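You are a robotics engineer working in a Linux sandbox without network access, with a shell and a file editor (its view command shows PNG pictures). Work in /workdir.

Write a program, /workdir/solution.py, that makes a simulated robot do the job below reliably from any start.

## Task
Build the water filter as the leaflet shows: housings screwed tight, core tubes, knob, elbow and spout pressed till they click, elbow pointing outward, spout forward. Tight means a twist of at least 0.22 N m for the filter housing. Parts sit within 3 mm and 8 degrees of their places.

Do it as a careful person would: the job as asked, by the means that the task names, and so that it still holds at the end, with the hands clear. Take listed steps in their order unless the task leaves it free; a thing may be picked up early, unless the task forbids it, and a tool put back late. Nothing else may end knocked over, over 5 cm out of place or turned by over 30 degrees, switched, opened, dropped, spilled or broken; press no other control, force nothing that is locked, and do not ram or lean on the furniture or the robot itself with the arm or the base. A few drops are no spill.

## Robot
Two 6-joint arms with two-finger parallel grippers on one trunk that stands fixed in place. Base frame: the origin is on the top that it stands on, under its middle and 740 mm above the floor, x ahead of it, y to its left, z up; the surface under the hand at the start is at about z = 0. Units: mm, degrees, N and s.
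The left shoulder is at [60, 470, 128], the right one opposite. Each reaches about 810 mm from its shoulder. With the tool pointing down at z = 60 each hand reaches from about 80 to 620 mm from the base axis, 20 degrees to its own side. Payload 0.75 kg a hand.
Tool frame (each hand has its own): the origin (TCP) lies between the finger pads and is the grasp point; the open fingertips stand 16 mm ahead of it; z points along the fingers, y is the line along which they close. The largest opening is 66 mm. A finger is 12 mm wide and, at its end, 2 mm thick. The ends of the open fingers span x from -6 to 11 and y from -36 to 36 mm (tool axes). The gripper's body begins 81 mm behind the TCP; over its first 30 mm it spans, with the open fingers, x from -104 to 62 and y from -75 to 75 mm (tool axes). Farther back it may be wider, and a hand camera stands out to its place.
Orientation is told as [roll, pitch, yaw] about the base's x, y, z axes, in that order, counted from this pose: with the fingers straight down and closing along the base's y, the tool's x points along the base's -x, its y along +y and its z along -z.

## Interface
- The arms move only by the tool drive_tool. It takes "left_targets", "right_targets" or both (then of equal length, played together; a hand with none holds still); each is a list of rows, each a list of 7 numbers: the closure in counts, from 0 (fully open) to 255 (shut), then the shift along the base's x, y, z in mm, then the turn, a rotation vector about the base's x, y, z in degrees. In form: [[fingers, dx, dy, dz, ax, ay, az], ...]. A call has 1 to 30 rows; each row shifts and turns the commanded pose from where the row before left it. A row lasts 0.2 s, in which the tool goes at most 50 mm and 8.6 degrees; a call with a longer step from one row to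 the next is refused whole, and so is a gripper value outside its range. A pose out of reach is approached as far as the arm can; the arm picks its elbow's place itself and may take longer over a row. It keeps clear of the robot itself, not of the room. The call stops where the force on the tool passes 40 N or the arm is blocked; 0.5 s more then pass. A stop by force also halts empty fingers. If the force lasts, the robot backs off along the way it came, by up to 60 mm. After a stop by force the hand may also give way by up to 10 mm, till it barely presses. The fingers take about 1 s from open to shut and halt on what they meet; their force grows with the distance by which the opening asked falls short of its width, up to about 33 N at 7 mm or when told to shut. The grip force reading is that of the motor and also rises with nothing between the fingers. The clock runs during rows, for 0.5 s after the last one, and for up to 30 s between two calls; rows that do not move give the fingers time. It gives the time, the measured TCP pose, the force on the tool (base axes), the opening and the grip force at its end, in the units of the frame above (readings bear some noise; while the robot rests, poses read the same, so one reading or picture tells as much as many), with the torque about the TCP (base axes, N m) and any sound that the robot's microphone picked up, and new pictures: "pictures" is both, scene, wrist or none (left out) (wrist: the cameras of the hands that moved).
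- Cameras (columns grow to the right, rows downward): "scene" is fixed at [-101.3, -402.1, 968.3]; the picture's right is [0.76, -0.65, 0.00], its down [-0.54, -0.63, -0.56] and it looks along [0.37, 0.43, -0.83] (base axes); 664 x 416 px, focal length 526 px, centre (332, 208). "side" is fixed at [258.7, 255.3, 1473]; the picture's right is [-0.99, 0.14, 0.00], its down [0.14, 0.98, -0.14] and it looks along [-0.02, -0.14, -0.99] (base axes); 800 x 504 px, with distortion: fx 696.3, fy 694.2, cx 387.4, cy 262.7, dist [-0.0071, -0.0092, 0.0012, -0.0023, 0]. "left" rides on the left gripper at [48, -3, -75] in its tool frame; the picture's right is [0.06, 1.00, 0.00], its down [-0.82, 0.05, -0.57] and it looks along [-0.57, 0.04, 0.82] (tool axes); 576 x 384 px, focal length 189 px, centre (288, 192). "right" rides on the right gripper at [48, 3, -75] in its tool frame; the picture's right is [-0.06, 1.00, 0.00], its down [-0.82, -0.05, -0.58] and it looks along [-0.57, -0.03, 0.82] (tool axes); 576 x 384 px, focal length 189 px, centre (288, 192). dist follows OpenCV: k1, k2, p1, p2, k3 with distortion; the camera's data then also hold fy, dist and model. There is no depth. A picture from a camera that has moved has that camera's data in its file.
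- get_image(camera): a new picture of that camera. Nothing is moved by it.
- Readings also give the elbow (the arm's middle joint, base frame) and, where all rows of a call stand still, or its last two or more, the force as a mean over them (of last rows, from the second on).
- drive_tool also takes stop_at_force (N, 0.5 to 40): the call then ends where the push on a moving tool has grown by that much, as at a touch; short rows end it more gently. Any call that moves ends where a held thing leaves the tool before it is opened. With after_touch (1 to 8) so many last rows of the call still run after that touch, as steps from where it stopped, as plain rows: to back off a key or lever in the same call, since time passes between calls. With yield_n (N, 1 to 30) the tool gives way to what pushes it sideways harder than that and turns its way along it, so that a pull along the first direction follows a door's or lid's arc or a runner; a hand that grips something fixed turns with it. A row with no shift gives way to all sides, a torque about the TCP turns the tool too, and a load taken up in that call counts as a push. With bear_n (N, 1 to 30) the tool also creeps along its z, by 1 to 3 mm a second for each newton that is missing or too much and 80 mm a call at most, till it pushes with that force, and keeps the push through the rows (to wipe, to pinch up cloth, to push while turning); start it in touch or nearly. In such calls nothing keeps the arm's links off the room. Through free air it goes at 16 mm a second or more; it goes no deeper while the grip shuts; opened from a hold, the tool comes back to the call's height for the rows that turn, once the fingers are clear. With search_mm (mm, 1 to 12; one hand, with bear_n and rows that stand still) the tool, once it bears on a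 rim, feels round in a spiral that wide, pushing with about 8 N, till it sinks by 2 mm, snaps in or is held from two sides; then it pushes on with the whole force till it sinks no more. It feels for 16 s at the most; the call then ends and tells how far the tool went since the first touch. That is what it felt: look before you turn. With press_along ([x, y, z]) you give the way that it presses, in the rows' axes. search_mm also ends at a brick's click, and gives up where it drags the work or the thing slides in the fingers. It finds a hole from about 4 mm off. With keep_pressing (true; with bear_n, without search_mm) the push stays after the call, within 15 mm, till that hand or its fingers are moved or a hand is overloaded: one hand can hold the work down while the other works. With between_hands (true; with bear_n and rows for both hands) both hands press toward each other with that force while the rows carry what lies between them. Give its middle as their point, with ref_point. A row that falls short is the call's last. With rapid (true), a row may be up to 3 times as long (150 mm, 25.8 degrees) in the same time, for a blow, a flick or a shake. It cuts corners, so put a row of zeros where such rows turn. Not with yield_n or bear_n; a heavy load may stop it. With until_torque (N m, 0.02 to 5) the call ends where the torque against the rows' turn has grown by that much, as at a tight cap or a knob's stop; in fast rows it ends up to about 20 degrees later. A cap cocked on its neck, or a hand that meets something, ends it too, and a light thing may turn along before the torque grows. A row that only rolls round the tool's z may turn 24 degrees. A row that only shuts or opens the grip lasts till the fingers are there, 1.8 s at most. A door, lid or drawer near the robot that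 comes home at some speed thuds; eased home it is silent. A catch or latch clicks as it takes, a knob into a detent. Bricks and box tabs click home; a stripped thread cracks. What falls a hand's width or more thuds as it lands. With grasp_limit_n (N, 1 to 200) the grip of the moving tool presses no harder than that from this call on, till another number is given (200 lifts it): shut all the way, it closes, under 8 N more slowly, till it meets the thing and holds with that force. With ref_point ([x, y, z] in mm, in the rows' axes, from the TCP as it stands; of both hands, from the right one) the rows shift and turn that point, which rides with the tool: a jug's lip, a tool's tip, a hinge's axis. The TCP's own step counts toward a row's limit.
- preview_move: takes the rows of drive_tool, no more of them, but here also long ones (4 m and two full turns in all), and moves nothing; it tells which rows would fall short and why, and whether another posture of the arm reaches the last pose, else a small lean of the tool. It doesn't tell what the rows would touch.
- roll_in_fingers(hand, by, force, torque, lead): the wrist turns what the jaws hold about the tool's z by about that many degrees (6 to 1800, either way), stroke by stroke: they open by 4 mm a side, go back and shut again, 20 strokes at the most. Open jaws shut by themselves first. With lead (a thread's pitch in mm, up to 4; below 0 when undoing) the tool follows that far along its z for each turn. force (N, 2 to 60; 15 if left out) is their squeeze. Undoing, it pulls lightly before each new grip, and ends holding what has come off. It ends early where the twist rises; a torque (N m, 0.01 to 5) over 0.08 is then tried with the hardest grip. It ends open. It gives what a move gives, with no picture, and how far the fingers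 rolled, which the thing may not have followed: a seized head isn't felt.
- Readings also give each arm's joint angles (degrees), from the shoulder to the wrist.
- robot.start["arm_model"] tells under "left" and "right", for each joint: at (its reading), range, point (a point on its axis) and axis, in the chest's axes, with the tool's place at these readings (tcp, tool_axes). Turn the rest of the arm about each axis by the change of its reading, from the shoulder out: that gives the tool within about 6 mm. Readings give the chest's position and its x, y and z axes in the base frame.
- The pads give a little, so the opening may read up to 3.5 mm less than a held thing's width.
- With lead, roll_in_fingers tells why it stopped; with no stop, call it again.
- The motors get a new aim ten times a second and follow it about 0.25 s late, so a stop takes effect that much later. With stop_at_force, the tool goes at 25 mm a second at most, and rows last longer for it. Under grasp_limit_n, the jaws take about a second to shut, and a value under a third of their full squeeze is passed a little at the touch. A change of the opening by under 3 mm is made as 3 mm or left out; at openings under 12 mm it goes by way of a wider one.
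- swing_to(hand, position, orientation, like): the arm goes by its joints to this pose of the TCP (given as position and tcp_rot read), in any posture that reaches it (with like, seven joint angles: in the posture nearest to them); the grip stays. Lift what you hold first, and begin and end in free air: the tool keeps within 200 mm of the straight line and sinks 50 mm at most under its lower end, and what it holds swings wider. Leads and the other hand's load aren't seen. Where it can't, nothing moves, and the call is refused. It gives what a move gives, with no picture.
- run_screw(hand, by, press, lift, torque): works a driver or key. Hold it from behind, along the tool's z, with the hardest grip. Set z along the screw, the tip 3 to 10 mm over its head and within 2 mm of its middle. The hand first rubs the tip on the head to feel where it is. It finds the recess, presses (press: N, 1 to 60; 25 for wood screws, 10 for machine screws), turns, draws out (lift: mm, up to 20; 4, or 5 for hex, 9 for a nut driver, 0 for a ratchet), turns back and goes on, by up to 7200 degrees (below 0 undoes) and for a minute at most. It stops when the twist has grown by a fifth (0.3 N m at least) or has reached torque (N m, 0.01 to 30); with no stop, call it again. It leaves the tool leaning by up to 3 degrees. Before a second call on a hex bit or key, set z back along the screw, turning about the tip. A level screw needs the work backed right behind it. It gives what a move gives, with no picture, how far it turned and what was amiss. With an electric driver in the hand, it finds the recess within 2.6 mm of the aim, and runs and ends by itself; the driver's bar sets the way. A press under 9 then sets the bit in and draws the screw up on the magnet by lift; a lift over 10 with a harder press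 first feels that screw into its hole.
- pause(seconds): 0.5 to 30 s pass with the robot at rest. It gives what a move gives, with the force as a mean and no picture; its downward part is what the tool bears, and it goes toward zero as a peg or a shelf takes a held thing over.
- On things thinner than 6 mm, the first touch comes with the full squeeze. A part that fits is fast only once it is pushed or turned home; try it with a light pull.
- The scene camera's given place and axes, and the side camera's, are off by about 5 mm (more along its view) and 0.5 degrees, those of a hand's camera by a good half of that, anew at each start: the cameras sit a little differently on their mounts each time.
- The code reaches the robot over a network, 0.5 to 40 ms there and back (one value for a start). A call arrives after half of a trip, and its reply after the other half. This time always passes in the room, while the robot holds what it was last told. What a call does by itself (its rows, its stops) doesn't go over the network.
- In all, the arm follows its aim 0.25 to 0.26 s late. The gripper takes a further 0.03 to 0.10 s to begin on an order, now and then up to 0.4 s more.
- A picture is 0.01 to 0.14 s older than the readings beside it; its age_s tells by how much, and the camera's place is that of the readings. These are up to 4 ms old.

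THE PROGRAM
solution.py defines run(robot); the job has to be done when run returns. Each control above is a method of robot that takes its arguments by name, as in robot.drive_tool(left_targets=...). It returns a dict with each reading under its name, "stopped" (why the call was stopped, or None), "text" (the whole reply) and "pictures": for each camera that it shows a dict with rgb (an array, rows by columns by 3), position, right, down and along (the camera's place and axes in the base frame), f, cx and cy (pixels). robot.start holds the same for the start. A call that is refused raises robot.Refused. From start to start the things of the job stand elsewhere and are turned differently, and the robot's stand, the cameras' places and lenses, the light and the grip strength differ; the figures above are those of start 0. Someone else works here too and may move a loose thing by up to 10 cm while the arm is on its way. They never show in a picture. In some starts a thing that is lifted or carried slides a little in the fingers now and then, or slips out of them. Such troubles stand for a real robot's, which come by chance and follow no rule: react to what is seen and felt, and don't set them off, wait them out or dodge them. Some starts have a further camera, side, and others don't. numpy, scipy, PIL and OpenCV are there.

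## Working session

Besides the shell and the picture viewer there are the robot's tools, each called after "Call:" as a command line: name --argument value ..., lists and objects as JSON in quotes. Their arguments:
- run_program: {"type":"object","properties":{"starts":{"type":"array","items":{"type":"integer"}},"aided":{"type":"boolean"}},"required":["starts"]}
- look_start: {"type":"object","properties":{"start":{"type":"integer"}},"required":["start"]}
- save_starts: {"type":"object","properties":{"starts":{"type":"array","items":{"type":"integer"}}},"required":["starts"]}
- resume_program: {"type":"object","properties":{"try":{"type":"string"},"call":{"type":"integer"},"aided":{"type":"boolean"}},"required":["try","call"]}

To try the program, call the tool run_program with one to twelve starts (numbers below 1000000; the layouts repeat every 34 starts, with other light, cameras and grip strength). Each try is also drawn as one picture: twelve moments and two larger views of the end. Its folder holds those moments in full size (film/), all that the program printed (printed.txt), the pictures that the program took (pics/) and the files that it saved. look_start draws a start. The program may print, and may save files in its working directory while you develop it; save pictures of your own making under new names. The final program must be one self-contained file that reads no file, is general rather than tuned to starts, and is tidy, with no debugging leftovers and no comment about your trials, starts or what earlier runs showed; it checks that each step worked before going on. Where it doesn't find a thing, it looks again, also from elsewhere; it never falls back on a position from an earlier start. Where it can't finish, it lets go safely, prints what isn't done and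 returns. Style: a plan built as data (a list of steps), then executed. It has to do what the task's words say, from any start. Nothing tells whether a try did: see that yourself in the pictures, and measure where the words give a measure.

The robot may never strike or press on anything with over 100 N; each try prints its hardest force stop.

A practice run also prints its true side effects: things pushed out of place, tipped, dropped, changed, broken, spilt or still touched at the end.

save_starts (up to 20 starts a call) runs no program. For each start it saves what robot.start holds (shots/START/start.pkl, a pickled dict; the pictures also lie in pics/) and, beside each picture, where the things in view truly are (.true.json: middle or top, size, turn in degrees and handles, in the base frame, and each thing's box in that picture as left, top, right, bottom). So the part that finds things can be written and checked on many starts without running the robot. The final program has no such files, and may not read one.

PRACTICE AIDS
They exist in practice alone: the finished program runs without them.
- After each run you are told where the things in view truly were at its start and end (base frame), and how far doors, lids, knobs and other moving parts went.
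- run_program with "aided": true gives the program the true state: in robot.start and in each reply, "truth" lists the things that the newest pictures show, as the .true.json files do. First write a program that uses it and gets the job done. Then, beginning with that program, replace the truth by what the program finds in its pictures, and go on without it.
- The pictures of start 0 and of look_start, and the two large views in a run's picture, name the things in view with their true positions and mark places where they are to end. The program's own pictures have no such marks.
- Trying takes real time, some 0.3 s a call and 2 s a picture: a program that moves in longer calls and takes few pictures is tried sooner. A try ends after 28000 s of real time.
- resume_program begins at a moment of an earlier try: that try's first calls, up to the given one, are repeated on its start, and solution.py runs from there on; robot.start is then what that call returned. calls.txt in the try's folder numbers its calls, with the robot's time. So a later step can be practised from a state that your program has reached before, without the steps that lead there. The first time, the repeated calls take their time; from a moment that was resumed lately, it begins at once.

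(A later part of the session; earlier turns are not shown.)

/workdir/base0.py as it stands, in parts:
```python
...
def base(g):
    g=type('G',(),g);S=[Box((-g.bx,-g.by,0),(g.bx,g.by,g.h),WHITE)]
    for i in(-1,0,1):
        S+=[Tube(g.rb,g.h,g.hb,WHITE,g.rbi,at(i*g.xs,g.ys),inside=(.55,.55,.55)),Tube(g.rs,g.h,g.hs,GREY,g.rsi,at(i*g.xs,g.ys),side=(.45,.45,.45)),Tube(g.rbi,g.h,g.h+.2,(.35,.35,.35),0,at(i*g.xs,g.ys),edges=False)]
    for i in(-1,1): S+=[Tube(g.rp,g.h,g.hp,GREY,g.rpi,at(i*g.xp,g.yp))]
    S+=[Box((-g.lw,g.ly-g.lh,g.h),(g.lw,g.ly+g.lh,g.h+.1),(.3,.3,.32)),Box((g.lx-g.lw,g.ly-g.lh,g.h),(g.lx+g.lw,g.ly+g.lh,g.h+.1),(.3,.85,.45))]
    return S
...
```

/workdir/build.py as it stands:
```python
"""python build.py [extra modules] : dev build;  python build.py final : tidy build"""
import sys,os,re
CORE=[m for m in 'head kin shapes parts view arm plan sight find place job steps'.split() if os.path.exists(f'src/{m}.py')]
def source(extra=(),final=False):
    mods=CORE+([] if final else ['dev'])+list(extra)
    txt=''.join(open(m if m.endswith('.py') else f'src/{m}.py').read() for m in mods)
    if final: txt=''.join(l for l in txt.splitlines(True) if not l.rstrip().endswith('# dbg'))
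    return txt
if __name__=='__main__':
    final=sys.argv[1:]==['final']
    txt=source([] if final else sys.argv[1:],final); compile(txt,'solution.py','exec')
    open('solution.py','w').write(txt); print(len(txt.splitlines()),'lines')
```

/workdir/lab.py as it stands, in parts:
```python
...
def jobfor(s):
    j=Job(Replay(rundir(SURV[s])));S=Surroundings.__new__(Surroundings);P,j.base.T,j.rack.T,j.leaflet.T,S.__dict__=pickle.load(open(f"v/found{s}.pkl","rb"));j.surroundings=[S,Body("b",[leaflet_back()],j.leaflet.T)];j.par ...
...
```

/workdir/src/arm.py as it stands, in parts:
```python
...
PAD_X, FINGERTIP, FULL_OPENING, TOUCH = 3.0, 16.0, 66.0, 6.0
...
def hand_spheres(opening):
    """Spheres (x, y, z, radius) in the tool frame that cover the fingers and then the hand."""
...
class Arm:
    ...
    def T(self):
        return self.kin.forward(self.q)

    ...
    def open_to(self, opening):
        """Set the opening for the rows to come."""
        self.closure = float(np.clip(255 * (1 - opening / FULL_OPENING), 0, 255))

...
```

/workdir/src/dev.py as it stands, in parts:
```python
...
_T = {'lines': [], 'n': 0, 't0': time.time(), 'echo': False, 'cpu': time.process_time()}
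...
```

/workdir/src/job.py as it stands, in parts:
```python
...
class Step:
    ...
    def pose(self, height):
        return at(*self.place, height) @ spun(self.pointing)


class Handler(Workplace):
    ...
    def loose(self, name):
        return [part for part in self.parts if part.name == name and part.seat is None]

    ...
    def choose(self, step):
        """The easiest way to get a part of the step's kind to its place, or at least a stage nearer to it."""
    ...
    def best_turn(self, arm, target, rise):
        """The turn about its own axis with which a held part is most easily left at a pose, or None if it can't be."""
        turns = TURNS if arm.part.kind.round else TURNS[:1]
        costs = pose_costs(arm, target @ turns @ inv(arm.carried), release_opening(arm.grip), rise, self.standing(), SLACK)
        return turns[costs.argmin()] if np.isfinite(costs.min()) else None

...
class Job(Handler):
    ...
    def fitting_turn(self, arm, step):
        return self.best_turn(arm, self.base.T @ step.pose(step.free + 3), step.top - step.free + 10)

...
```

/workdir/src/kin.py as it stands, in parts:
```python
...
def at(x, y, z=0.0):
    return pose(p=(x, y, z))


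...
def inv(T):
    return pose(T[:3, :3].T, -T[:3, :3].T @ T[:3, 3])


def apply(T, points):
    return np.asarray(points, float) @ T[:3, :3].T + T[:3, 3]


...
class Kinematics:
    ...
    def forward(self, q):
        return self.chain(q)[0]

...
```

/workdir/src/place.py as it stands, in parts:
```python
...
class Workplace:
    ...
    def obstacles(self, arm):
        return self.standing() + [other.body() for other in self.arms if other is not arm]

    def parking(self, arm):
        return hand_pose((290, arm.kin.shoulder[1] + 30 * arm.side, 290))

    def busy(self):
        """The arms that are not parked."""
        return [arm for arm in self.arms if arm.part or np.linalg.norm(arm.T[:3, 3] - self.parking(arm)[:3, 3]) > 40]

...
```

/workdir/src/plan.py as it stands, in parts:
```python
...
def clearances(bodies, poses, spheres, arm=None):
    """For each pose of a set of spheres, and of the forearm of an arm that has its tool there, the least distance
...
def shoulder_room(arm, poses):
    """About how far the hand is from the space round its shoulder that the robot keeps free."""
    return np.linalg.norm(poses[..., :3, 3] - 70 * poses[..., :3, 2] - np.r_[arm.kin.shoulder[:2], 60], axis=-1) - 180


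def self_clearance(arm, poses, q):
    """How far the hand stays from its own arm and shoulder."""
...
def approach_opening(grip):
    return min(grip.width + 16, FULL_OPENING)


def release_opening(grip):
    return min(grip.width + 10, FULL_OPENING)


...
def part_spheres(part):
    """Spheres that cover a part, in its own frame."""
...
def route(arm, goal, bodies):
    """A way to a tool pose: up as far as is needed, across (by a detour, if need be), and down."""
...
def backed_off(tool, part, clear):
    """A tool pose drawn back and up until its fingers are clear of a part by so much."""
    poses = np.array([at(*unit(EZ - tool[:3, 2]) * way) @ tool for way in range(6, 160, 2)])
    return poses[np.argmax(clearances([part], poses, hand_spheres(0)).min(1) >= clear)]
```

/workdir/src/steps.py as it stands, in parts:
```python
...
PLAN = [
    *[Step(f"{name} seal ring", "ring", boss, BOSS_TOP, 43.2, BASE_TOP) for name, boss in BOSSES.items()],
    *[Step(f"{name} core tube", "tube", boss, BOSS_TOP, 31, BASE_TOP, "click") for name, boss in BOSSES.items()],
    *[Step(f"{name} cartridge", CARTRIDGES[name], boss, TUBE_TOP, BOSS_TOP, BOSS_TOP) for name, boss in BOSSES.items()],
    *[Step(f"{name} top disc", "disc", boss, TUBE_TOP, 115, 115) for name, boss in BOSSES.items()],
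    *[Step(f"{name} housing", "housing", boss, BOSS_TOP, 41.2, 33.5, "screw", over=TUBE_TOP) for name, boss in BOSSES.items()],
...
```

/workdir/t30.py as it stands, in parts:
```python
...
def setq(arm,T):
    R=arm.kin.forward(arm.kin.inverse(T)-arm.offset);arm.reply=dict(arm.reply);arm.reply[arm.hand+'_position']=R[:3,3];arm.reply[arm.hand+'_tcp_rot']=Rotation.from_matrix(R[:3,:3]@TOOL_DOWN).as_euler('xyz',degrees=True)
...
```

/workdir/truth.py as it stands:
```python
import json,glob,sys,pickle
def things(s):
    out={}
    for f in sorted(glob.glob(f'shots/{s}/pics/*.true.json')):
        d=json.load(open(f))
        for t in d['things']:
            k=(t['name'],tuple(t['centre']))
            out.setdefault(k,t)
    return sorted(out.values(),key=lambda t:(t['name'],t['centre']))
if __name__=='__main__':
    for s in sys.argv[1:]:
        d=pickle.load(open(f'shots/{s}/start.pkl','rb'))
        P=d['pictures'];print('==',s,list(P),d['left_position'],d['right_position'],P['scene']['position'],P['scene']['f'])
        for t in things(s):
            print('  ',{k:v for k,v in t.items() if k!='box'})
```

```bash
cd /workdir && sed -n 1,300p src/job.py
```

```text
# ---------------------------------------------------------------- handling the parts

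TAKE_RISE, SLACK = 45.0, 2.0
FINGERTIPS = np.array([PAD_X, 0, FINGERTIP])


@dataclass
class Step:
    """One part to fit. Heights are those of its lower end: where it meets its place, how far it goes freely
    while it is held, where it ends, and what it has to pass over on the way."""
    what: str
    kind: str
    place: tuple
    rim: float
    free: float
    seat: float
    fasten: str = "lay"
    pointing: float = 0.0
    over: float = 0.0

    @property
    def top(self):
        """The height above which the part is carried to its place."""
        return max(self.rim, self.over)

    @property
    def inside(self):
        """Below this height the part has surely gone in; after a very short way that can't be felt."""
        way = self.rim - self.free
        return self.rim - min(way / 2, 3) if way > 3.2 else np.inf

    def pose(self, height):
        return at(*self.place, height) @ spun(self.pointing)


class Handler(Workplace):
    """Takes parts up, follows them in the fingers and puts them down."""

    def __init__(self, robot):
        super().__init__(robot)
        self.last_seen = []
        for kind in KINDS.values():
            kind.grasps = Grasps(kind, kind.grips)

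    def loose(self, name):
        return [part for part in self.parts if part.name == name and part.seat is None]

    def lose(self, part, point):
        """Note that a part has to be looked for, beginning near a point."""
        self.parts.remove(part)
        self.last_seen.append((part.kind, np.array(point)))

    def look_for(self, kind):
        """Find the parts that went astray, and a loose part of a kind if none is known. Returns whether one is at hand."""
        while self.last_seen:
            self.search_near(*self.last_seen.pop())
        if not self.loose(kind.name) and not self.search_table(kind):
            raise Failure(f"no {kind.name} is to be seen")
        for part in self.loose(kind.name):
            if kind.tall and part.T[2, 2] > 0.9:
                T = self.see_turn(part)
                if T is None:
                    self.lose(part, part.T[:3, 3])
                else:
                    part.T = T
        return bool(self.loose(kind.name))

    def free_spots(self, part, radius, count):
        """Some places with room to put a part down, by turns near where it is and where both arms reach."""
        points = np.array([(x, y, 8.0) for x in range(135, 481, 15) for y in range(-345, 481, 15)])
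        room = np.min([body.gap(points, radius + 60) for body in self.standing([part])], axis=0) - radius
        anchors, spots = [(2 * apply(part.T, part.centre) + self.base.T[:3, 3]) / 3, (250, 0, 0)], []
        while len(spots) < count and room.max() > 14:
            worth = np.where(room > 14, np.minimum(room, 50) - 0.2 * np.linalg.norm(points - anchors[len(spots) % 2], axis=1), -np.inf)
            spots.append(at(*points[worth.argmax(), :2]))
            room[np.linalg.norm(points - points[worth.argmax()], axis=1) < 50] = 0
        return spots

    def costs_at(self, part, T):
        """For each arm, the cost of each grasp of a part that rests at a pose."""
        return np.array([grasp_costs(arm, part.kind, T, approach_opening, TAKE_RISE, self.standing([part])) for arm in self.arms])

    def standing_stopovers(self, part):
        """Poses in which a part could be stood on the table, each with the costs of its grasps there."""
        for spot in self.free_spots(part, part.solids[0].radius, 14) if part.kind.stands else ():
            costs = self.costs_at(part, at(0, 0, 1) @ spot)
            for turns in range(1 if part.kind.round else len(TURNS)):
                yield spot @ TURNS[turns], np.roll(costs, -turns, 2)

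    def lying_stopovers(self, part):
        """The same for a part that is laid down as it lay, but elsewhere and turned."""
        middle = apply(part.T, part.centre)
        rest = at(-middle[0], -middle[1], -self.level(middle)) @ part.T
        for spot in self.free_spots(part, 0.85 * part.reach, 4) if part.T[2, 2] < 0.9 else ():
            for turning in TURNS[::2]:
                yield spot @ turning @ rest, self.costs_at(part, spot @ turning @ rest)

    def permitted(self, arm, tool):
        """Whether the robot lets a hand come to a pose, with some room to spare; near the shoulder it is asked."""
        if shoulder_room(arm, tool) > 25:
            return True
        self.park([other for other in self.arms if other is not arm])
        nearer = at(*4 * unit(arm.kin.shoulder[:2] - tool[:2, 3])) @ tool
        return arm.reaches(route(arm, at(0, 0, TAKE_RISE) @ nearer, self.obstacles(arm)) + [arm.kin.inverse(nearer)])

    def choose(self, step):
        """The easiest way to get a part of the step's kind to its place, or at least a stage nearer to it."""
        kind, parts = KINDS[step.kind], self.loose(step.kind)
        target, rise = self.base.T @ step.pose(step.free + 1.5), step.top - step.free + 12
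        leave = np.array([grasp_costs(arm, kind, target, release_opening, rise, self.standing()) for arm in self.arms])
        leave += np.array([[10.0 * grip.lying] for grip, _ in kind.grasps.classes])
        ways = [Ways(self.arms, part, self.costs_at(part, part.T), leave) for part in parts]
        for enough, stopovers in ((5, self.standing_stopovers), (13, self.lying_stopovers)):
            if min(way.best().cost for way in ways) > enough:
                for way in ways:
                    way.widen(stopovers(way.part))
        while True:
            way = min(ways, key=lambda option: option.best().cost)
            best = way.best()
            if not np.isfinite(best.cost):
                self.parts = [part for part in self.parts if part not in parts]
                raise Failure(f"there is no way to bring the {step.kind} to its place")
            if self.permitted(best.arm, best.part.T @ kind.grasps.tools[best.grasp]):
                break
            way.bar(best)
        trace("choose", step.what, best.arm.hand, best.cost, kind.grasps.classes[best.grasp[0]][0].height, kind.grasps.classes[best.grasp[0]][1], int(best.grasp[1]), best.part.T[:3, 3], None if best.stopover is None else best.stopover[:3, 2:].T.ravel())  # dbg
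        return best

    def confirm(self, view, part, reach):
        """A loose part's pose as a close view shows it, or None if it is not there."""
        keep("confirm", self, view.arm, part=self.parts.index(part), reach=reach)  # dbg
        kind, others, upright = part.kind, self.things([part]), part.T[2, 2] > 0.99
        leans = all(angle(part.T[2, :3], rest[2, :3]) > 4 for rest in kind.rests) and (abs(part.T[2, 2]) > 0.07 or not kind.round)
        turns = not upright or not kind.round and not kind.tall
        if any(np.linalg.norm(part.T[:3, 3] - T[:3, 3]) < 6 for T in self.racked(kind)) and kind.name != "ring":
            reach = min(reach, 6)
        shifts = np.linspace(-reach, reach, 2 * int(reach / 1.3) + 1)
        swept = sweep([view], part, others, spread(part.T, shifts, shifts, (-8, -4, 0, 4, 8) if turns else (0,)))
        prior = (3, 3, 1.5, 2, 2, 6) if leans else (3, 3, 1.0, 0.3, 0.3, 6 if turns else 0.02)

        def tested(guess, doubt=0.0):
            score, T = examine([view], part.moved(guess), others, prior, (4, 2.5, 1.5, 1.5))
            return score - doubt, T

        tried = [tested(part.T), tested(swept)]
        if upright and turns and reach > 3:
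            tried += [tested(swept @ spun(yaw), 0.04) for yaw in range(20, 360, 20)]
        score, T = max(tried, key=lambda option: option[0])
        if 0.15 < score < 0.5:
            tried += [tested(at(*unit(view.eye - apply(T, part.centre)) * way) @ T, 0.1) for way in (-5, 5)]
            score, T = max(tried, key=lambda option: option[0])
        trace("confirm", part.name, score, difference(T, part.T, part.centre), np.sort([s for s, _ in tried])[::-1][:3], "leans" * leans)  # dbg
        if score < 0.32:
            return None
        part.T = nudged(part.T, difference(T, part.T, part.centre) * (1, 1, 0, leans, leans, 1), part.centre)
        return T

    def holds(self, arm):
        return -4 < arm.width - arm.grip.width < 2

    def take(self, transfer):
        """Pick a part up; false if a close look shows that it has to be taken in another way."""
        arm, part, kind = transfer.arm, transfer.part, transfer.part.kind
        grip, tool = kind.grasps.classes[transfer.grasp[0]][0], kind.grasps.tools[transfer.grasp]
        planned = part.T @ tool
        arm.shunned.append(planned)
        arm.open_to(approach_opening(grip))
        self.go(arm, backed_off(planned, part, FAR - 1), picture=True)
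        seen = self.confirm(self.view(arm.hand, arm.reply), part, 14)
        if seen is None:
            before = part.T
            if self.level(apply(part.T, part.centre)) == RACK_TOP:
                self.find_again(arm, self.rack)
            if np.linalg.norm(difference(part.T, before)[:3]) < 5:
                self.lose(part, apply(part.T, part.centre))
            return False
        change = difference(part.T @ tool, planned)
        if np.linalg.norm(change[:3]) > 6 or np.linalg.norm(change[3:]) > 10:
            arm.shunned.pop()
            return False
        above = backed_off(seen @ tool, part.moved(seen), 5)
        arm.follow(arm.line(above) + arm.line(seen @ tool, 10, above), picture=True)
        closer = self.confirm(self.view(arm.hand, arm.reply), part, 3)
        seen = seen if closer is None else closer
        if arm.settle(seen @ tool, across=1.3, height=1.2, lean=1.5, tries=5) > 5:
            raise Failure(f"something keeps the fingers from the {part.name}")
        arm.fingers(0)
        trace("gripped", arm.width, arm.reply[arm.hand + "_gripper_force"], difference(seen @ tool, arm.T))  # dbg
        arm.part, arm.grip, arm.carried = part, grip, inv(arm.T) @ seen
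        arm.pinch = apply(tool, FINGERTIPS - grip.depth * EZ)
        if not self.holds(arm):
            self.let_go(arm)
            raise Failure(f"the fingers missed the {part.name}")
        axis = arm.carried[:3, 2]
        arm.carried = nudged(arm.carried, np.r_[0, -apply(arm.carried, arm.pinch)[1], 0, np.degrees(np.cross(axis, axis * (1, 0, 1)))], arm.pinch)
        arm.follow(arm.line(at(0, 0, 35) @ arm.T, 10), picture=True, free=False)
        arm.shunned.pop()
        self.see_held(arm, self.view(arm.hand, arm.reply))
        return True

    def see_held(self, arm, view):
        """Measure how a part sits in the fingers, where it may have slid or swung."""
        keep("held", self, arm)  # dbg
        part, pivot, others = arm.part, arm.pinch, self.things()
        if not self.holds(arm):
            raise Failure(f"the {part.name} has slipped from the fingers")
        spin = 0.02 if part.kind.tall or part.kind.round and not arm.grip.aside else 4.0

        def fitted(carried, prior):
            axes = np.c_[np.cross(EY, carried[:3, 2]), EY, carried[:3, 2]]
            T, agreed, count = fit([view], part.moved(arm.T @ carried), others, prior, widths=(5, 3, 2, 1.5, 1.5),
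                                   place=lambda x: arm.T @ nudged(carried, np.r_[x[:3], axes @ x[3:]], pivot))
            return agreed / (count + 20), inv(arm.T) @ T

        firm = fitted(arm.carried, np.array([1.5, 0.7, 0.8, 2.0 if arm.grip.aside else 0.4, 0.6, spin]))
        way_out = FINGERTIP + 1 - apply(arm.carried, pivot)[2]
        slides = [arm.T @ nudged(arm.carried, np.array([x, 0, z, 0, swing, 0]), pivot)
                  for x in np.arange(-7.5, 8, 1.5) for z in np.arange(-9, np.clip(way_out, 1, 10), 1.5) for swing in range(-24, 25, 3)]
        guess = inv(arm.T) @ sweep([view], part.moved(arm.T @ firm[1]), others, np.array(slides))
        slid = fitted(guess, np.array([2.5, 0.7, 2.5, 3.0 if arm.grip.aside else 0.7, 4.0, spin]))
        trace("held", part.name, arm.width, "SLID" * bool(slid[0] > firm[0] + 0.11 + 0.003 * angle(slid[1][:3, 2], firm[1][:3, 2])), firm[0], difference(firm[1], arm.carried, pivot), slid[0], difference(slid[1], arm.carried, pivot))  # dbg
        arm.carried = slid[1] if slid[0] > firm[0] + 0.11 + 0.003 * angle(slid[1][:3, 2], firm[1][:3, 2]) else firm[1]

    def best_turn(self, arm, target, rise):
        """The turn about its own axis with which a held part is most easily left at a pose, or None if it can't be."""
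        turns = TURNS if arm.part.kind.round else TURNS[:1]
        costs = pose_costs(arm, target @ turns @ inv(arm.carried), release_opening(arm.grip), rise, self.standing(), SLACK)
        return turns[costs.argmin()] if np.isfinite(costs.min()) else None

    def check_reach(self, arm, tool):
        """Make sure that a hand can still get to a pose, now that it is known how its part sits."""
        if np.isinf(pose_costs(arm, tool[None], arm.width, 0, self.standing(), 2 * SLACK)[0]):
            raise Failure(f"the {arm.part.name} sits badly in the fingers")

    def finger_room(self, arm, rest):
        """How far above a resting pose the held part has to stay, to keep the fingertips off the table."""
        tips = hand_spheres(arm.width)[:12]
        return max(0.0, 1.5 - np.min(apply(rest @ inv(arm.carried), tips[:, :3])[:, 2] - tips[:, 3]))

    def put_down(self, arm, rest):
        """Put the held part on the table, in a pose in which it rests."""
        part, turning = arm.part, self.best_turn(arm, at(0, 0, 3 + self.finger_room(arm, rest)) @ rest, TAKE_RISE)
        if turning is None:
            raise Failure(f"the {part.name} sits badly in the fingers")
        rest = rest @ turning
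        arm.shunned.append(rest @ inv(arm.carried))
        self.go(arm, at(0, 0, 20 + self.finger_room(arm, rest)) @ rest @ inv(arm.carried), picture=True)
        self.see_held(arm, self.view(arm.hand, arm.reply))
        level = at(0, 0, self.finger_room(arm, rest)) @ rest @ inv(arm.carried)
        self.check_reach(arm, level)
        arm.follow(arm.line(at(0, 0, 2) @ level, 6), free=False)
        arm.sink(at(0, 0, -5) @ level, apply(arm.carried, (0, 0, 0) if rest[2, 2] > 0.9 else part.centre))
        trace("stood", difference(arm.T @ arm.carried, rest))  # dbg
        arm.shunned.pop()
        self.let_go(arm)
        part.T = at(*difference(part.T, rest)[:2]) @ rest
        if self.confirm(self.view(arm.hand, arm.reply), part, 8) is None:
            self.lose(part, part.T[:3, 3])

    def put_aside(self, arm):
        """Put the held part on whatever free spot suits the hand best."""
        part, options = arm.part, []
        part.T = arm.T @ arm.carried
        askew = at(*-apply(part.T, part.centre)[:2], -lowest(part, part.T)) @ part.T
        for rest in part.kind.rests + [askew]:
            upright = rest[2, 2] > 0.9
            rolls = TURNS if part.kind.round and not upright else TURNS[:1]
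            for spot in self.free_spots(part, part.solids[0].radius if upright else 0.85 * part.reach, 6):
                for roll in rolls:
                    tools = at(0, 0, 3 + self.finger_room(arm, rest @ roll)) @ spot @ TURNS @ rest @ roll @ inv(arm.carried)
                    costs = pose_costs(arm, tools, release_opening(arm.grip), TAKE_RISE, self.standing())
                    options.append((costs.min() + 5 * (not upright) + 30 * (rest is askew), spot @ TURNS[costs.argmin()] @ rest @ roll))
        if not options:
            raise Failure(f"there is no room to put the {part.name} down")
        self.put_down(arm, min(options, key=lambda option: option[0])[1])

    def let_go(self, arm):
        """Open the fingers and draw them off, with a picture of what they leave."""
        arm.relax()
        part, part.T, arm.part = arm.part, arm.T @ arm.carried, None
        arm.fingers(release_opening(arm.grip))
        arm.follow(arm.line(backed_off(arm.T, part, 22), 12), picture=True)

    def fetch(self, step):
        """Get a part into a hand that can bring it to its place."""
        for _ in range(8):
            transfer = self.look_for(KINDS[step.kind]) and self.choose(step)
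            if transfer and self.take(transfer):
                if transfer.stopover is None:
                    return transfer.arm
                self.put_down(transfer.arm, transfer.stopover)
        raise Failure(f"the {step.kind} could not be taken")


# ---------------------------------------------------------------- fitting the parts

TRIES, MOST_ASKEW = 7, 8.0
SCREW_GRIP, STROKE, RUN_DOWN, NEARLY_DOWN, LATE_TURN, MOST_TURN = 148.0, 240.0, 1020.0, 1060.0, 1400.0, 2900.0
```

```bash
cd /workdir && sed -n 300,600p src/job.py
```

```text
SCREW_GRIP, STROKE, RUN_DOWN, NEARLY_DOWN, LATE_TURN, MOST_TURN = 148.0, 240.0, 1020.0, 1060.0, 1400.0, 2900.0
TIGHT, MOST_TWIST = 0.45, 0.8
CHECK_LOOKS = [(0, -25, 200, -12), (60, 20, 200, -5), (-60, 20, 200, -5)]


class Job(Handler):
    """Fits the parts to the base, and checks each."""

    def __init__(self, robot):
        super().__init__(robot)
        self.fitted, self.fast = {}, set()

    def see_base(self, view):
        """The base's pose as an arm's camera shows it from where that arm is."""
        arm = view.arm
        held = [arm.part.moved(arm.T @ arm.carried)] if arm.part else []
        others, guess = self.things([self.base]) + held, self.base
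        for wide in (False, True):
            if wide:
                shifts = np.arange(-20, 21, 2.0)
                guess = guess.moved(sweep([view], guess, others, spread(guess.T, shifts, shifts, np.arange(-8, 8.1, 1.0))))
            T, agreed, count = fit([view], guess, others, (4, 4, 2, 0.5, 0.5, 1.5), widths=(7, 4, 2.5, 1.5, 1.5))
            trace("base", int(agreed), count, difference(T, self.base.T))  # dbg
            if count < 30:
                return self.base.T
            if agreed > 0.55 * count:
                self.move(self.base, at(*T[:2, 3]) @ spun(heading(T[:3, 0])))
                return T
        self.find_again(arm, self.base)
        raise Failure("the base was not where it had been")

    def look_and_align(self, arm, step):
        """From the hand's last picture: the tool pose that has the held part upright over its place, at height 0."""
        view = self.view(arm.hand, arm.reply)
        self.see_held(arm, view)
        seen, held = self.see_base(view), arm.T @ arm.carried
        facing = heading(held[:3, 0]) if arm.part.kind.round else heading(seen[:3, 0]) + step.pointing
        return at(*apply(seen, (*step.place, step.rim)) - step.rim * EZ) @ spun(facing) @ inv(arm.carried)

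    def fitting_turn(self, arm, step):
        return self.best_turn(arm, self.base.T @ step.pose(step.free + 3), step.top - step.free + 10)

    def enter(self, arm, step, level):
        """Lower the held part onto or into its place, feeling for it if need be."""
        tip, floor = arm.carried[:3, 3], max(step.rim - 6, step.free - 0.8)
        for height in sorted({step.top, step.rim}, reverse=True):
            arm.follow(arm.line(at(0, 0, height + 3.5) @ level, 10), free=height == step.top)
            arm.settle(at(0, 0, height + 3) @ level, tip, across=0.7 if height == step.rim else 1.2, tries=4)
        arm.heard = ""
        height = floor + arm.sink(at(0, 0, floor) @ level, tip)
        for reach in (2.5, 4.5) if np.isfinite(step.inside) else (2.0,):
            if height > min(step.inside, max(step.free + 1, step.rim - 3)):
                arm.rub(tip, reach)
                trace("rubbed", reach, difference(arm.T, level, tip))  # dbg
                height = floor + arm.sink(at(0, 0, floor) @ level, tip)
        trace("enter", step.kind, difference(arm.T, level, tip))  # dbg
        if height > step.inside and step.fasten != "screw":
            raise Failure(f"the {step.kind} did not go into its place")
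        if step.free < floor - 1:
            arm.follow(arm.line(at(0, 0, step.free) @ level, 8), free=False)
            arm.sink(at(0, 0, step.free - 0.8) @ level, tip)

    def press(self, arm, step, level, point, least, most):
        """Press a part down, harder whenever it does not move, until it clicks or should be home."""
        force, height = least, difference(arm.T, level, point)[2]
        while force <= most and "snap" not in arm.heard and height > step.seat - (3.5 if step.fasten == "click" else 0):
            arm.push(at(0, 0, max(height - 1, step.seat - 1)) @ level, -force * EZ, point)
            before, height = height, difference(arm.T, level, point)[2]
            trace("pressed", force, difference(arm.T, level, point), arm.reply[arm.hand + "_contact_force"], arm.heard)  # dbg
            force += 4 * (before - height < 1.2)
        if "snap" in arm.heard:
            self.fast.add(step.what)

    def press_held(self, arm, step, level):
        """Press the held part home, as long as it stays upright over its place."""
        for least, most in ((6, 14), (18, 26)):
            self.press(arm, step, level, arm.carried[:3, 3], least, most)
            if step.what in self.fast:
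                return
            arm.play([], picture=True, still=1)
            level = self.look_and_align(arm, step)
            off = difference(arm.T, level, arm.carried[:3, 3])
            trace("unclicked", off)  # dbg
            if np.hypot(*off[:2]) > 2.5 or np.hypot(*off[3:5]) > 7:
                raise Failure(f"the {step.kind} does not go on straight")
        if off[2] > min(step.free, step.rim - 2) + 1:
            raise Failure(f"the {step.kind} does not go on")

    def install(self, arm, step):
        """Put the held part in its place and let go of it. Returns a view of it there."""
        turning = self.fitting_turn(arm, step)
        if turning is None:
            raise Failure(f"the {step.kind} sits badly in the fingers")
        arm.shunned.append(self.base.T @ step.pose(step.free) @ turning @ inv(arm.carried))
        self.go(arm, self.base.T @ step.pose(step.top + 12) @ turning @ inv(arm.carried), picture=True)
        level = self.look_and_align(arm, step)
        self.check_reach(arm, at(0, 0, step.free + 1.5) @ level)
        self.enter(arm, step, level)
        if step.fasten == "click":
            self.press_held(arm, step, level)
        self.count_in(step, arm.part)
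        self.let_go(arm)
        return self.view(arm.hand, arm.reply)

    def count_in(self, step, part):
        self.fitted[step.what], part.seat = part, step.pose(step.seat)
        part.T = self.base.T @ part.seat

    def see_fitted(self, step, view):
        """How far a part is from its seat (a nudge in the base's axes), or None if the view does not show it there."""
        part = self.fitted[step.what]
        keep("fitted", self, view.arm, part=self.parts.index(part), step=step.what)  # dbg
        base, others = self.see_base(view), self.things([part])
        hue = 0.55 if step.kind == "ring" else 0.25
        tried = [examine([view], part.moved(base @ step.pose(height)), others, (1.5, 1.5, 3, 2, 2, 5), (5, 3, 2, 1.5), hue)
                 for height in np.arange(step.seat, min(step.rim + 1, step.seat + 30), 5)]
        score, T = max(tried, key=lambda option: option[0])
        trace("FITTED", step.what, score, difference(inv(base) @ T, part.seat), np.array([s for s, _ in tried]))  # dbg
        if score > 0.4:
            return difference(inv(base) @ T, part.seat)
        sunk = step.seat + 2 * part.reach < step.rim
        return np.zeros(6) if sunk and hue_miss([view], part.moved(base @ part.seat), others) < 0.45 else None

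    def inspect(self, step, view=None):
        """The same, with further looks where a first view is lacking or does not tell."""
        off = self.see_fitted(step, view) if view else None
        point = apply(self.base.T, (*step.place, 0))[:2]
        for look in CHECK_LOOKS:
            if off is None:
                for view in self.look_at(self.nearest_arm(point), point, *look):
                    off = self.see_fitted(step, view)
        return off

    def tamp(self, step, height):
        """Press a part that stands in its place at some height home with the fingertips. Returns a view of it."""
        part = self.fitted[step.what]
        thumb, thumbs = part.kind.thumb, Grasps(part.kind, [part.kind.thumb])
        tools, start = thumbs.tools.reshape(-1, 4, 4), self.base.T @ step.pose(height)
        costs = np.array([thumbs.cost.ravel() + pose_costs(arm, start @ tools, thumb.width, 20, self.standing([part])) for arm in self.arms])
        if not np.isfinite(costs.min()):
            raise Failure(f"no hand can press the {step.kind}")
        arm, tool = self.arms[costs.min(1).argmin()], at(0, 0, -THUMB_GAP) @ tools[costs.min(0).argmin()]
        arm.shunned.append(start @ tool)
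        part.T = start
        arm.open_to(thumb.width)
        self.go(arm, at(0, 0, 20) @ start @ tool, picture=True)
        seen = self.see_base(self.view(arm.hand, arm.reply))
        level = at(*apply(seen, (*step.place, height)) - height * EZ) @ spun(heading(start[:3, 0])) @ tool
        arm.follow(arm.line(at(0, 0, height + 5) @ level, 10))
        arm.settle(at(0, 0, height + 4) @ level, FINGERTIPS, across=0.8, tries=3)
        arm.heard = ""
        arm.sink(at(0, 0, step.seat - 1) @ level, FINGERTIPS)
        self.press(arm, step, level, FINGERTIPS, 6, 30 if step.fasten == "click" else 10)
        trace("tamped", step.what, difference(arm.T, level, FINGERTIPS))  # dbg
        arm.relax()
        arm.follow(arm.line(at(0, 0, max(height, step.rim) + 30) @ level, 10), picture=True, free=False)
        return self.view(arm.hand, arm.reply)

    def screw(self, step):
        """Turn a housing down its thread, stroke by stroke, until it is tight. Returns a view of it."""
        part, options = self.fitted[step.what], []
        tools = self.base.T @ step.pose(SCREW_GRIP) @ TURNS @ pose(TOOL_DOWN)
        for arm in self.arms:
            costs, rolls = pose_costs(arm, tools, FULL_OPENING, 30, self.standing([part])), arm.kin.inverse(tools)[:, 5]
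            options.append((np.minimum(costs, 50)[np.abs(rolls) < STROKE / 2].mean(), np.abs(rolls + STROKE / 2).argmin(), arm))
        _, first, arm = min(options, key=lambda option: option[0])
        trace("screw", arm.hand, [round(o[0], 2) for o in options], arm.kin.inverse(tools[first]))  # dbg
        arm.open_to(FULL_OPENING)
        self.go(arm, at(0, 0, 36) @ tools[first], picture=True)
        seen = self.see_base(self.view(arm.hand, arm.reply))
        goal, turned = pose(tools[first][:3, :3], apply(seen, (*step.place, SCREW_GRIP))), 0.0
        arm.follow(arm.line(goal, 10))
        while step.what not in self.fast:
            if turned > MOST_TURN:
                raise Failure("the housing does not get tight")
            arm.follow(between(arm, arm.q, arm.kin.inverse(goal)))
            arm.settle(goal, across=0.9, tries=3)
            arm.fingers(0)
            if abs(arm.width - 2 * part.solids[-1].radius + 2) > 3:
                raise Failure("the fingers missed the housing")
            arm.push(arm.T, -5 * EZ, rows=2)
            if turned > LATE_TURN and arm.twist() < 0.15:
                arm.rub(np.array([0, 0, SCREW_GRIP - step.rim]), 4.0)
            turned = self.stroke(arm, step, turned)
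            arm.relax()
            arm.fingers(FULL_OPENING)
        arm.follow(arm.line(at(0, 0, 45) @ arm.T, 12), picture=True)
        return self.view(arm.hand, arm.reply)

    def stroke(self, arm, step, before):
        """Turn the gripped housing on: freely at first, then in ever smaller steps. Returns its whole turn so far."""
        start, turned = arm.q[5], before
        if turned < RUN_DOWN - 20:
            arm.roll(min(STROKE, RUN_DOWN - turned), 8, until_torque=0.3)
        while True:
            turned, twist = before + arm.q[5] - start, arm.twist()
            trace("roll", turned, twist, arm.width, arm.reply[arm.hand + "_contact_force"])  # dbg
            if twist > (TIGHT if turned > NEARLY_DOWN else MOST_TWIST):
                self.fast.add(step.what)
            if step.what in self.fast or turned > before + STROKE - 6:
                return turned
            if arm.roll(10 if twist < 0.18 else 3.5, 3):
                raise Interrupted(arm.reply["stopped"])

    def secure(self, step, view):
        """See that a part is in its place, and screw or press it home where that is still to do."""
        for attempt in range(5):
            off = self.inspect(step, view)
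            if step.what in self.fast or off is not None and step.fasten == "lay" and off[2] < 2.8:
                return
            if off is None and (attempt > 1 or step.kind != "ring"):
                self.trace_missing(step)
            height = step.free if off is None else step.seat + max(off[2], 0)
            view = self.screw(step) if step.fasten == "screw" else self.tamp(step, height)
        raise Failure(f"the {step.kind} does not go home")

    def check_turn(self, step):
        """Tell if the spout, once it is fast, does not point the right way."""
        part = self.fitted[step.what]
        if part.kind.tall:
            T = self.see_turn(part)
            print("spout turn", None if T is None else round(wrap(heading(T[:3, 0]) - heading(part.T[:3, 0])), 1))  # dbg
            if T is None or angle(T[:3, 0], part.T[:3, 0]) > MOST_ASKEW:
                print(f"The {step.what} is on, but it is not seen to point the right way.")

    def trace_missing(self, step):
        """Look for a part that does not show in its place, and fail if it turns up elsewhere."""
        part = self.fitted.pop(step.what)
        self.parts.remove(part)
        found = self.search_near(part.kind, part.T[:3, 3]) or self.search_table(part.kind)
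        if found and np.linalg.norm((apply(found.T, found.centre) - apply(part.T, part.centre))[:2]) > 6:
            raise Failure(f"the {step.kind} is not in its place")
        self.parts = [other for other in self.parts if other is not found] + [part]
        self.count_in(step, part)
        if step.fasten == "lay":
            self.fast.add(step.what)
            print(f"The {step.what} does not show clearly in its place, but it is nowhere else.")

    def raise_clear(self, arm, step):
        """After a trouble, note what a hand has lost and raise it clear."""
        tip = apply(arm.T, arm.carried[:3, 3] if arm.part else FINGERTIPS)
        away = np.linalg.norm(tip[:2] - apply(self.base.T, (*step.place, 0))[:2])
        if arm.part and not self.holds(arm):
            part, arm.part = arm.part, None
            if away < 8:
                self.count_in(step, part)
            else:
                self.lose(part, tip)
        arm.relax()
        if not arm.part and arm.closure == 255:
            arm.fingers(arm.width + 10)
        rise = max(step.top + 12 - tip[2], 10 if arm.part else 30) if away < 40 else 30
        if arm.T[2, 3] < 280:
            arm.follow(arm.line(at(0, 0, rise) @ arm.T, 10), free=False)

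    def perform(self, step):
        """Do one step, with fresh tries after a trouble."""
        for attempt in range(TRIES):
            try:
                for arm in self.busy():
                    arm.resync()
                view, holder = None, next((arm for arm in self.arms if arm.part), None)
                if holder and (attempt % 3 == 0 or self.fitting_turn(holder, step) is None):
                    self.put_aside(holder)
                    holder = None
                if step.what not in self.fitted:
                    view = self.install(holder or self.fetch(step), step)
                self.secure(step, view)
                self.check_turn(step)
                for arm in self.arms:
                    arm.shunned = []
                return
            except (Failure, Interrupted, self.robot.Refused) as trouble:
                reason = str(trouble)
                trace("TROUBLE", step.what, trouble); print("TROUBLE", _T["n"], step.what, str(trouble)[:70])  # dbg
                for arm in self.busy():
                    with suppress(Interrupted, self.robot.Refused):
                        self.raise_clear(arm, step)
        raise Failure(reason)

    def leave(self):
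        """Put down what is held and draw the hands back."""
        for arm in self.busy():
            for _ in range(3):
                with suppress(Failure, Interrupted, self.robot.Refused):
                    if arm.part and self.holds(arm):
                        self.put_aside(arm)
                    arm.part = None
                    self.park([arm])
```

```bash
cd /workdir && cat t30.py && cat lab.py
```

```text
"""routes offline through a whole planned job"""
exec(open('lab.py').read())
def setq(arm,T):
    R=arm.kin.forward(arm.kin.inverse(T)-arm.offset);arm.reply=dict(arm.reply);arm.reply[arm.hand+'_position']=R[:3,3];arm.reply[arm.hand+'_tcp_rot']=Rotation.from_matrix(R[:3,:3]@TOOL_DOWN).as_euler('xyz',degrees=True)
for s in map(int,sys.argv[1:]):
    j=jobfor(s);j.permitted=lambda a,t:shoulder_room(a,t)>-12;out=[];t0=time.time();rows=[]
    for a in j.arms: setq(a,j.parking(a))
    def go(arm,T):
        for o in j.arms:
            if o is not arm and o in j.busy(): rows.append(len(route(o,j.parking(o),j.obstacles(o))));setq(o,j.parking(o))
        n=len(_T['lines']);p=route(arm,T,j.obstacles(arm));rows.append(len(p));setq(arm,T)
        if _T['lines'][n:]: out.append('<'+_T['lines'][-1][10:]+f' r{len(p)}>')
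    for st in PLAN:
        try:
            out.append(st.kind[:3]+':')
            for n in range(4):
                if not j.loose(st.kind): raise Failure()
                tr=j.choose(st);g,t=tr.part.kind.grasps.classes[tr.grasp[0]];out.append(f"{tr.arm.hand[0]}{tr.cost:.0f}/{t}")
                arm,p=tr.arm,tr.part;tool=p.kind.grasps.tools[tr.grasp];arm.open_to(approach_opening(g));arm.reply[arm.hand+'_width']=g.width
                go(arm,backed_off(p.T@tool,p,26));setq(arm,at(0,0,35)@p.T@tool);arm.part,arm.grip,arm.carried=p,g,inv(tool);arm.closure=255
                if tr.stopover is None:
                    turning=j.fitting_turn(arm,st);go(arm,j.base.T@st.pose(st.top+12)@turning@tool);p.T=j.base.T@st.pose(st.free)@turning
                else:
                    turning=j.best_turn(arm,at(0,0,3)@tr.stopover,45);p.T=tr.stopover@turning;go(arm,at(0,0,20)@p.T@tool);out.append('>' if tr.stopover[2,2]>.9 else '~')
                arm.part=None;arm.open_to(release_opening(g));setq(arm,backed_off(p.T@tool,p,22))
                if tr.stopover is None: break
            tr.part.seat=st.pose(st.seat);tr.part.T=j.base.T@tr.part.seat;out.append(' ')
        except Failure:
            out.append('X ')
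            for p in j.loose(st.kind)[:1]: p.seat=st.pose(st.seat);p.T=j.base.T@p.seat
    print(s,round(time.time()-t0),'rows',sum(rows),max(rows),''.join(out),flush=True)
"""offline: exec(open('lab.py').read())"""
import build,sys,os,json,glob
exec(compile(build.source(),'built','exec'))
open('built','w').write(build.source())
exec(open('src/dv.py').read())
from truth import things
def shot(s): return pickle.load(open(f'shots/{s}/start.pkl','rb'))
def rundir(r):
    if isinstance(r,int): r=f'{r:03d}'
    g=sorted(glob.glob(f'runs/{r}*')); return g[0]
class Done(BaseException): pass
class Replay:
    class Refused(Exception): pass
    def __init__(s,d,upto=10**9):
        s.d=d;s.L=pickle.load(open(d+'/log.pkl','rb'));s.i=0;s.upto=upto;s.files={}
        F={}
        for f in sorted(glob.glob(d+'/pics/*.png'),key=lambda f:int(os.path.basename(f).split('_')[0])): F.setdefault(os.path.basename(f)[:-4].split('_')[1],[]).append(f)
        for i,(n,k,r,t) in enumerate(s.L):
            for c in (r.get('pictures') or {}): s.files[i,c]=F[c].pop(0)
        s.start=s.get(0)
    def get(s,i):
        r=dict(s.L[i][2])
        if r.get('pictures'): r['pictures']={c:{**p,'rgb':cv2.imread(s.files[i,c])[:,:,::-1]} for c,p in r['pictures'].items()}
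        return r
    def __getattr__(s,n):
        def g(**k):
            s.i+=1;_T['n']=s.i
            if s.i>=len(s.L) or s.i>s.upto: raise Done()
            if s.L[s.i][0]!=n: print('DIVERGED',s.i,n,s.L[s.i][0]); raise Done()
            if 'refused' in s.L[s.i][2]: raise s.Refused(s.L[s.i][2]['refused'])
            return s.get(s.i)
        return g
def rgb8(im,gain=150): return np.clip(np.nan_to_num(im[:,:,::-1])*gain,0,255).astype('uint8')
def zoom(v,p,r_mm,bodies=(),others=(),size=260,gain=140):
    p=np.array(p,float);uv=v.project(p);r=v.f/max(apply(inv(v.T),p)[2],20)*r_mm;k=size/2/r
    im=np.clip(cv2.warpAffine(v.image[:,:,::-1]*(0.6+.4*v.usable[...,None]).astype('f4'),np.array([[k,0,size/2-uv[0]*k],[0,k,size/2-uv[1]*k]]),(size,size),flags=cv2.INTER_CUBIC)*gain,0,255).astype('uint8')
    for b in bodies:
        e=Edges(v,b,[o for o in list(bodies)+list(others) if o is not b])
        if not len(e): continue
        e.match(b.T,1.5);ok=(e.weight>.2)&(abs(e.misses(b.T))<1.2)
        for q,o in zip((v.project(apply(b.T,e.points))-uv)*k+size/2,ok): cv2.circle(im,(int(q[0]*8),int(q[1]*8)),7,(0,255,0) if o else (0,0,255),-1,cv2.LINE_AA,3)
    return im
def jobfor(s):
    j=Job(Replay(rundir(SURV[s])));S=Surroundings.__new__(Surroundings);P,j.base.T,j.rack.T,j.leaflet.T,S.__dict__=pickle.load(open(f"v/found{s}.pkl","rb"));j.surroundings=[S,Body("b",[leaflet_back()],j.leaflet.T)];j.parts=[Part(KINDS[n],T) for n,T in P];return j
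def surveyed(run):
    f=f'v/sv_{run}.pkl'
    j=Job(Replay(rundir(run)));V=j.survey()
    return j,V
SURV={0:'010_start0',6:'010_start6',10:'010_start10',13:'010_start13',18:'010_start18',23:'010_start23',27:'010_start27',30:'010_start30',2:'012_start2',9:'012_start9'}
def snaps(run): return pickle.load(open(rundir(run)+'/snaps.pkl','rb'))
_R={}
def restore(run,s):
    """job, arm, view at a snapshot"""
    if run not in _R: R=Replay(rundir(run));_R[run]=(R,Job(R))
    R,j=_R[run];j.white=s['white'];j.base.T,j.rack.T,j.leaflet.T=s['base'].copy(),s['rack'],s['leaflet']
    j.parts=[Part(KINDS[n],T.copy()) for n,T,_ in s['parts']]
    for p,(_,_,seat) in zip(j.parts,s['parts']): p.seat=seat
    for a,o,m,r in zip(j.arms,s['offset'],s['mount'],s['reply']): a.offset,a.mount,a.reply,a.part=o,m,r,None
    arm=next(a for a in j.arms if a.hand==s['hand'])
    if s['held']: k,g,arm.pinch,arm.carried=s['held'];arm.part=j.parts[k];arm.grip=Grip(**{f:g[f] for f in g if f in Grip.__dataclass_fields__})
    n=max(i for i,c in R.files if c==arm.hand and i<=s['n']);arm.reply=R.get(n)
    return j,arm,j.view(arm.hand,arm.reply)
```

```bash
cd /workdir && cat > t36.py <<'E'
"""why is the spout's route crowded"""
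exec(open('t30.py').read().split('for s in map')[0])
import builtins
def why(arm,path,bodies):
    spheres = hand_spheres(max(arm.width, FULL_OPENING * (1 - arm.closure / 255)));nh=len(spheres)
    if arm.part:
        held = part_spheres(arm.part); spheres = np.vstack([spheres, np.c_[apply(arm.carried, held[:, :3]), held[:, 3]]])
    path=np.array([arm.q]+list(path));poses=np.array([arm.kin.forward(q) for q in path])
    own=self_clearance(arm,poses,path)
    for k in range(len(path)):
        o=[]
        for b in bodies:
            for nm,sp,a in (('hand',spheres[:nh],None),('part',spheres[nh:],None),('fore',spheres[:1],arm)):
                if len(sp):
                    g=clearances([b],poses[k:k+1],sp,a)[0]
                    if len(g)>1 and g[1]<10:o.append(f"{getattr(b,'name','sur')}-{nm} {g[1]:.0f}")
        print('  ',k,poses[k][:3,3].round(),path[k].round(),round(own[k]),o)
for s in map(int,sys.argv[1:]):
    j=jobfor(s);j.permitted=lambda a,t:shoulder_room(a,t)>-12
    for a in j.arms: setq(a,j.parking(a))
    for st in PLAN[:-1]:
        for p in j.loose(st.kind)[:1]: p.seat=st.pose(st.seat);p.T=j.base.T@p.seat
    st=PLAN[-1]
    def go(arm,T):
        for o in j.arms:
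            if o is not arm and o in j.busy(): setq(o,j.parking(o))
        n=len(_T['lines']);p=route(arm,T,j.obstacles(arm))
        if _T['lines'][n:]: print(_T['lines'][-1]);why(arm,p,j.obstacles(arm))
        setq(arm,T)
    for n in range(4):
        if not j.loose(st.kind): break
        tr=j.choose(st);g,t=tr.part.kind.grasps.classes[tr.grasp[0]];print(s,_T['lines'][-1])
        arm,p=tr.arm,tr.part;tool=p.kind.grasps.tools[tr.grasp];arm.open_to(approach_opening(g));arm.reply[arm.hand+'_width']=g.width
        go(arm,backed_off(p.T@tool,p,24));setq(arm,at(0,0,35)@p.T@tool);arm.part,arm.grip,arm.carried=p,g,inv(tool);arm.closure=255
        if tr.stopover is None:
            turning=j.fitting_turn(arm,st);go(arm,j.base.T@st.pose(st.top+12)@turning@tool);p.T=j.base.T@st.pose(st.free)@turning
        else:
            turning=j.best_turn(arm,at(0,0,3)@tr.stopover,45);p.T=tr.stopover@turning;go(arm,at(0,0,20)@p.T@tool)
        arm.part=None;arm.open_to(release_opening(g));setq(arm,backed_off(p.T@tool,p,22))
        if tr.stopover is None: break
E
python t36.py 27 9 2>&1 | cut -c1-170 | head -120
```

```text
27 [0] choose spout left 15.52 40 60 18 [670.51 323.64  20.32] [  0.   0.   1. 225.  60.   0.]
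[0] route 149 32 5
   0 [625. 336.  54.] [ -11.   29.   91.  -19.   23. -163.] 82 []
   1 [630. 333.  79.] [ -11.   28.   88.  -18.   27. -163.] 79 []
   2 [633. 331. 104.] [ -11.   27.   85.  -16.   32. -164.] 77 []
   3 [634. 330. 130.] [ -11.   25.   82.  -15.   36. -164.] 74 []
   4 [634. 330. 156.] [ -11.   24.   79.  -14.   40. -165.] 70 []
   5 [633. 331. 182.] [ -11.   23.   76.  -12.   44. -165.] 67 []
   6 [630. 333. 208.] [ -11.   21.   73.  -11.   48. -166.] 64 []
   7 [625. 336. 234.] [ -11.   20.   70.   -9.   53. -166.] 59 []
   8 [608. 304. 238.] [ -14.   19.   70.   -9.   54. -162.] 58 []
   9 [590. 275. 241.] [ -17.   18.   71.   -9.   56. -158.] 58 []
   10 [570. 247. 245.] [ -21.   17.   71.   -9.   58. -154.] 57 []
   11 [548. 220. 248.] [ -24.   16.   72.   -9.   59. -151.] 57 []
   12 [525. 196. 252.] [ -27.   15.   72.  -10.   61. -147.] 56 []
   13 [500. 173. 255.] [ -31.   14.   73.  -10.   63. -143.] 56 []
   14 [475. 153. 258.] [ -34.   12.   73.  -10.   64. -139.] 56 []
   15 [448. 134. 262.] [ -37.   11.   74.  -10.   66. -135.] 56 []
   16 [421. 118. 265.] [ -41.   10.   75.  -10.   68. -131.] 56 []
   17 [393. 104. 268.] [ -44.    9.   75.  -10.   69. -127.] 56 []
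   18 [365.  91. 272.] [ -47.    8.   76.  -10.   71. -124.] 56 []
   19 [336.  81. 275.] [ -51.    7.   76.  -10.   73. -120.] 57 []
   20 [330.  78. 261.] [ -53.   10.   74.   -5.   76. -119.] 54 []
   21 [325.  76. 249.] [ -56.   12.   72.    0.   80. -118.] 51 []
   22 [320.  74. 239.] [ -59.   15.   70.    5.   84. -118.] 49 []
   23 [315.  72. 231.] [ -62.   17.   67.   10.   87. -117.] 46 []
   24 [310.  70. 225.] [ -64.   20.   65.   15.   91. -116.] 43 []
   25 [304.  67. 221.] [ -67.   22.   63.   20.   95. -116.] 41 []
   26 [298.  65. 218.] [ -70.   25.   61.   25.   99. -115.] 38 []
   27 [291.  62. 217.] [ -72.   27.   59.   30.  102. -114.] 35 []
   28 [282.  58. 218.] [ -75.   30.   56.   35.  106. -114.] 33 []
   29 [272.  54. 220.] [ -78.   32.   54.   39.  110. -113.] 30 []
   30 [260.  50. 222.] [ -80.   35.   52.   44.  114. -112.] 24 []
   31 [246.  46. 225.] [ -83.   37.   50.   49.  117. -111.] 17 []
   32 [230.  42. 229.] [ -86.   40.   48.   54.  121. -111.] 11 []
   33 [230.  39. 206.] [ -86.   41.   50.   53.  119. -114.] 15 []
   34 [230.  38. 183.] [ -86.   42.   53.   51.  118. -117.] 19 []
   35 [229.  39. 159.] [ -86.   43.   55.   50.  116. -120.] 21 []
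   36 [228.  41. 136.] [ -86.   44.   58.   48.  114. -123.] 20 []
   37 [226.  44. 112.] [ -86.   46.   60.   47.  112. -127.] 20 []
   38 [224.  49.  89.] [ -86.   47.   63.   45.  111. -130.] 20 []
   39 [221.  56.  67.] [ -86.   48.   66.   44.  109. -133.] 19 []
27 [0] choose spout right 2.18 11 30 19 [225.  60.   0.] None
[0] route 55 54 5
   0 [224.  58.  56.] [ 76.  27.  90. -14.  34.  25.] 100 []
   1 [243.  65.  81.] [ 74.  26.  89. -14.  33.  21.] 100 []
   2 [263.  70. 107.] [ 72.  24.  87. -14.  32.  17.] 100 []
   3 [283.  72. 134.] [ 70.  23.  86. -14.  31.  12.] 100 []
   4 [303.  73. 161.] [ 68.  22.  84. -14.  30.   8.] 100 []
   5 [322.  72. 190.] [ 66.  20.  83. -14.  29.   4.] 100 []
   6 [341.  68. 218.] [ 65.  19.  81. -14.  28.  -0.] 100 []
   7 [359.  63. 248.] [ 63.  18.  80. -14.  27.  -5.] 100 []
   8 [376.  56. 278.] [ 61.  16.  78. -14.  26.  -9.] 100 []
   9 [393.  46. 308.] [ 59.  15.  77. -14.  25. -13.] 100 []
   10 [408.  35. 339.] [ 57.  14.  75. -14.  24. -17.] 99 []
   11 [422.  22. 370.] [ 55.  12.  74. -14.  23. -22.] 99 []
   12 [434.   7. 401.] [ 54.  11.  72. -14.  21. -26.] 99 []
   13 [444.  -9. 431.] [ 52.  10.  71. -14.  20. -30.] 98 []
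   14 [453. -27. 462.] [ 50.   8.  69. -14.  19. -34.] 98 []
   15 [460. -47. 493.] [ 48.   7.  68. -14.  18. -39.] 97 []
   16 [465. -67. 523.] [ 46.   5.  66. -14.  17. -43.] 97 []
   17 [468. -89. 553.] [ 44.   4.  64. -14.  16. -47.] 97 []
   18 [ 469. -111.  582.] [ 43.   3.  63. -14.  15. -51.] 96 []
   19 [ 467. -134.  610.] [ 41.   1.  61. -14.  14. -56.] 96 []
   20 [ 463. -158.  638.] [ 39.   0.  60. -14.  13. -60.] 95 []
   21 [ 457. -182.  665.] [ 37.  -1.  58. -14.  12. -64.] 95 []
   22 [ 472. -171.  634.] [ 37.  -0.  60. -12.  14. -65.] 95 []
   23 [ 485. -160.  602.] [ 37.   1.  62.  -9.  16. -66.] 95 []
   24 [ 496. -151.  569.] [ 37.   2.  64.  -7.  19. -67.] 95 []
   25 [ 505. -142.  535.] [ 37.   3.  66.  -5.  21. -68.] 94 []
   26 [ 511. -134.  501.] [ 37.   4.  68.  -2.  23. -69.] 94 []
   27 [ 515. -128.  467.] [ 37.   5.  70.   0.  25. -70.] 94 []
   28 [ 517. -122.  433.] [ 37.   6.  72.   2.  28. -71.] 93 []
   29 [ 516. -117.  400.] [ 37.   7.  74.   5.  30. -72.] 93 []
   30 [ 513. -113.  367.] [ 37.   8.  76.   7.  32. -73.] 92 []
   31 [ 509. -111.  335.] [ 37.   9.  78.  10.  34. -74.] 92 []
   32 [ 502. -109.  303.] [ 37.  10.  80.  12.  37. -75.] 91 []
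   33 [ 493. -108.  273.] [ 37.  11.  82.  14.  39. -76.] 90 []
   34 [ 483. -107.  245.] [ 37.  12.  84.  17.  41. -77.] 89 []
   35 [ 471. -108.  217.] [ 37.  13.  85.  19.  43. -78.] 88 []
   36 [ 457. -109.  192.] [ 37.  14.  87.  22.  46. -79.] 87 []
   37 [ 443. -111.  168.] [ 37.  15.  89.  24.  48. -80.] 86 []
   38 [ 427. -113.  146.] [ 37.  16.  91.  26.  50. -81.] 85 []
   39 [ 410. -116.  126.] [ 37.  17.  93.  29.  52. -82.] 83 []
   40 [ 393. -119.  107.] [ 36.  18.  95.  31.  55. -83.] 82 []
   41 [ 375. -122.   91.] [ 36.  19.  97.  33.  57. -84.] 81 ['base-part 6']
9 [0] choose spout left 15.51 55 60 18 [574.06 449.08  22.07] [   0.    0.    1.  255. -195.    0.]
9 [0] choose spout right 3.25 11 30 20 [ 255. -195.    0.] None
```

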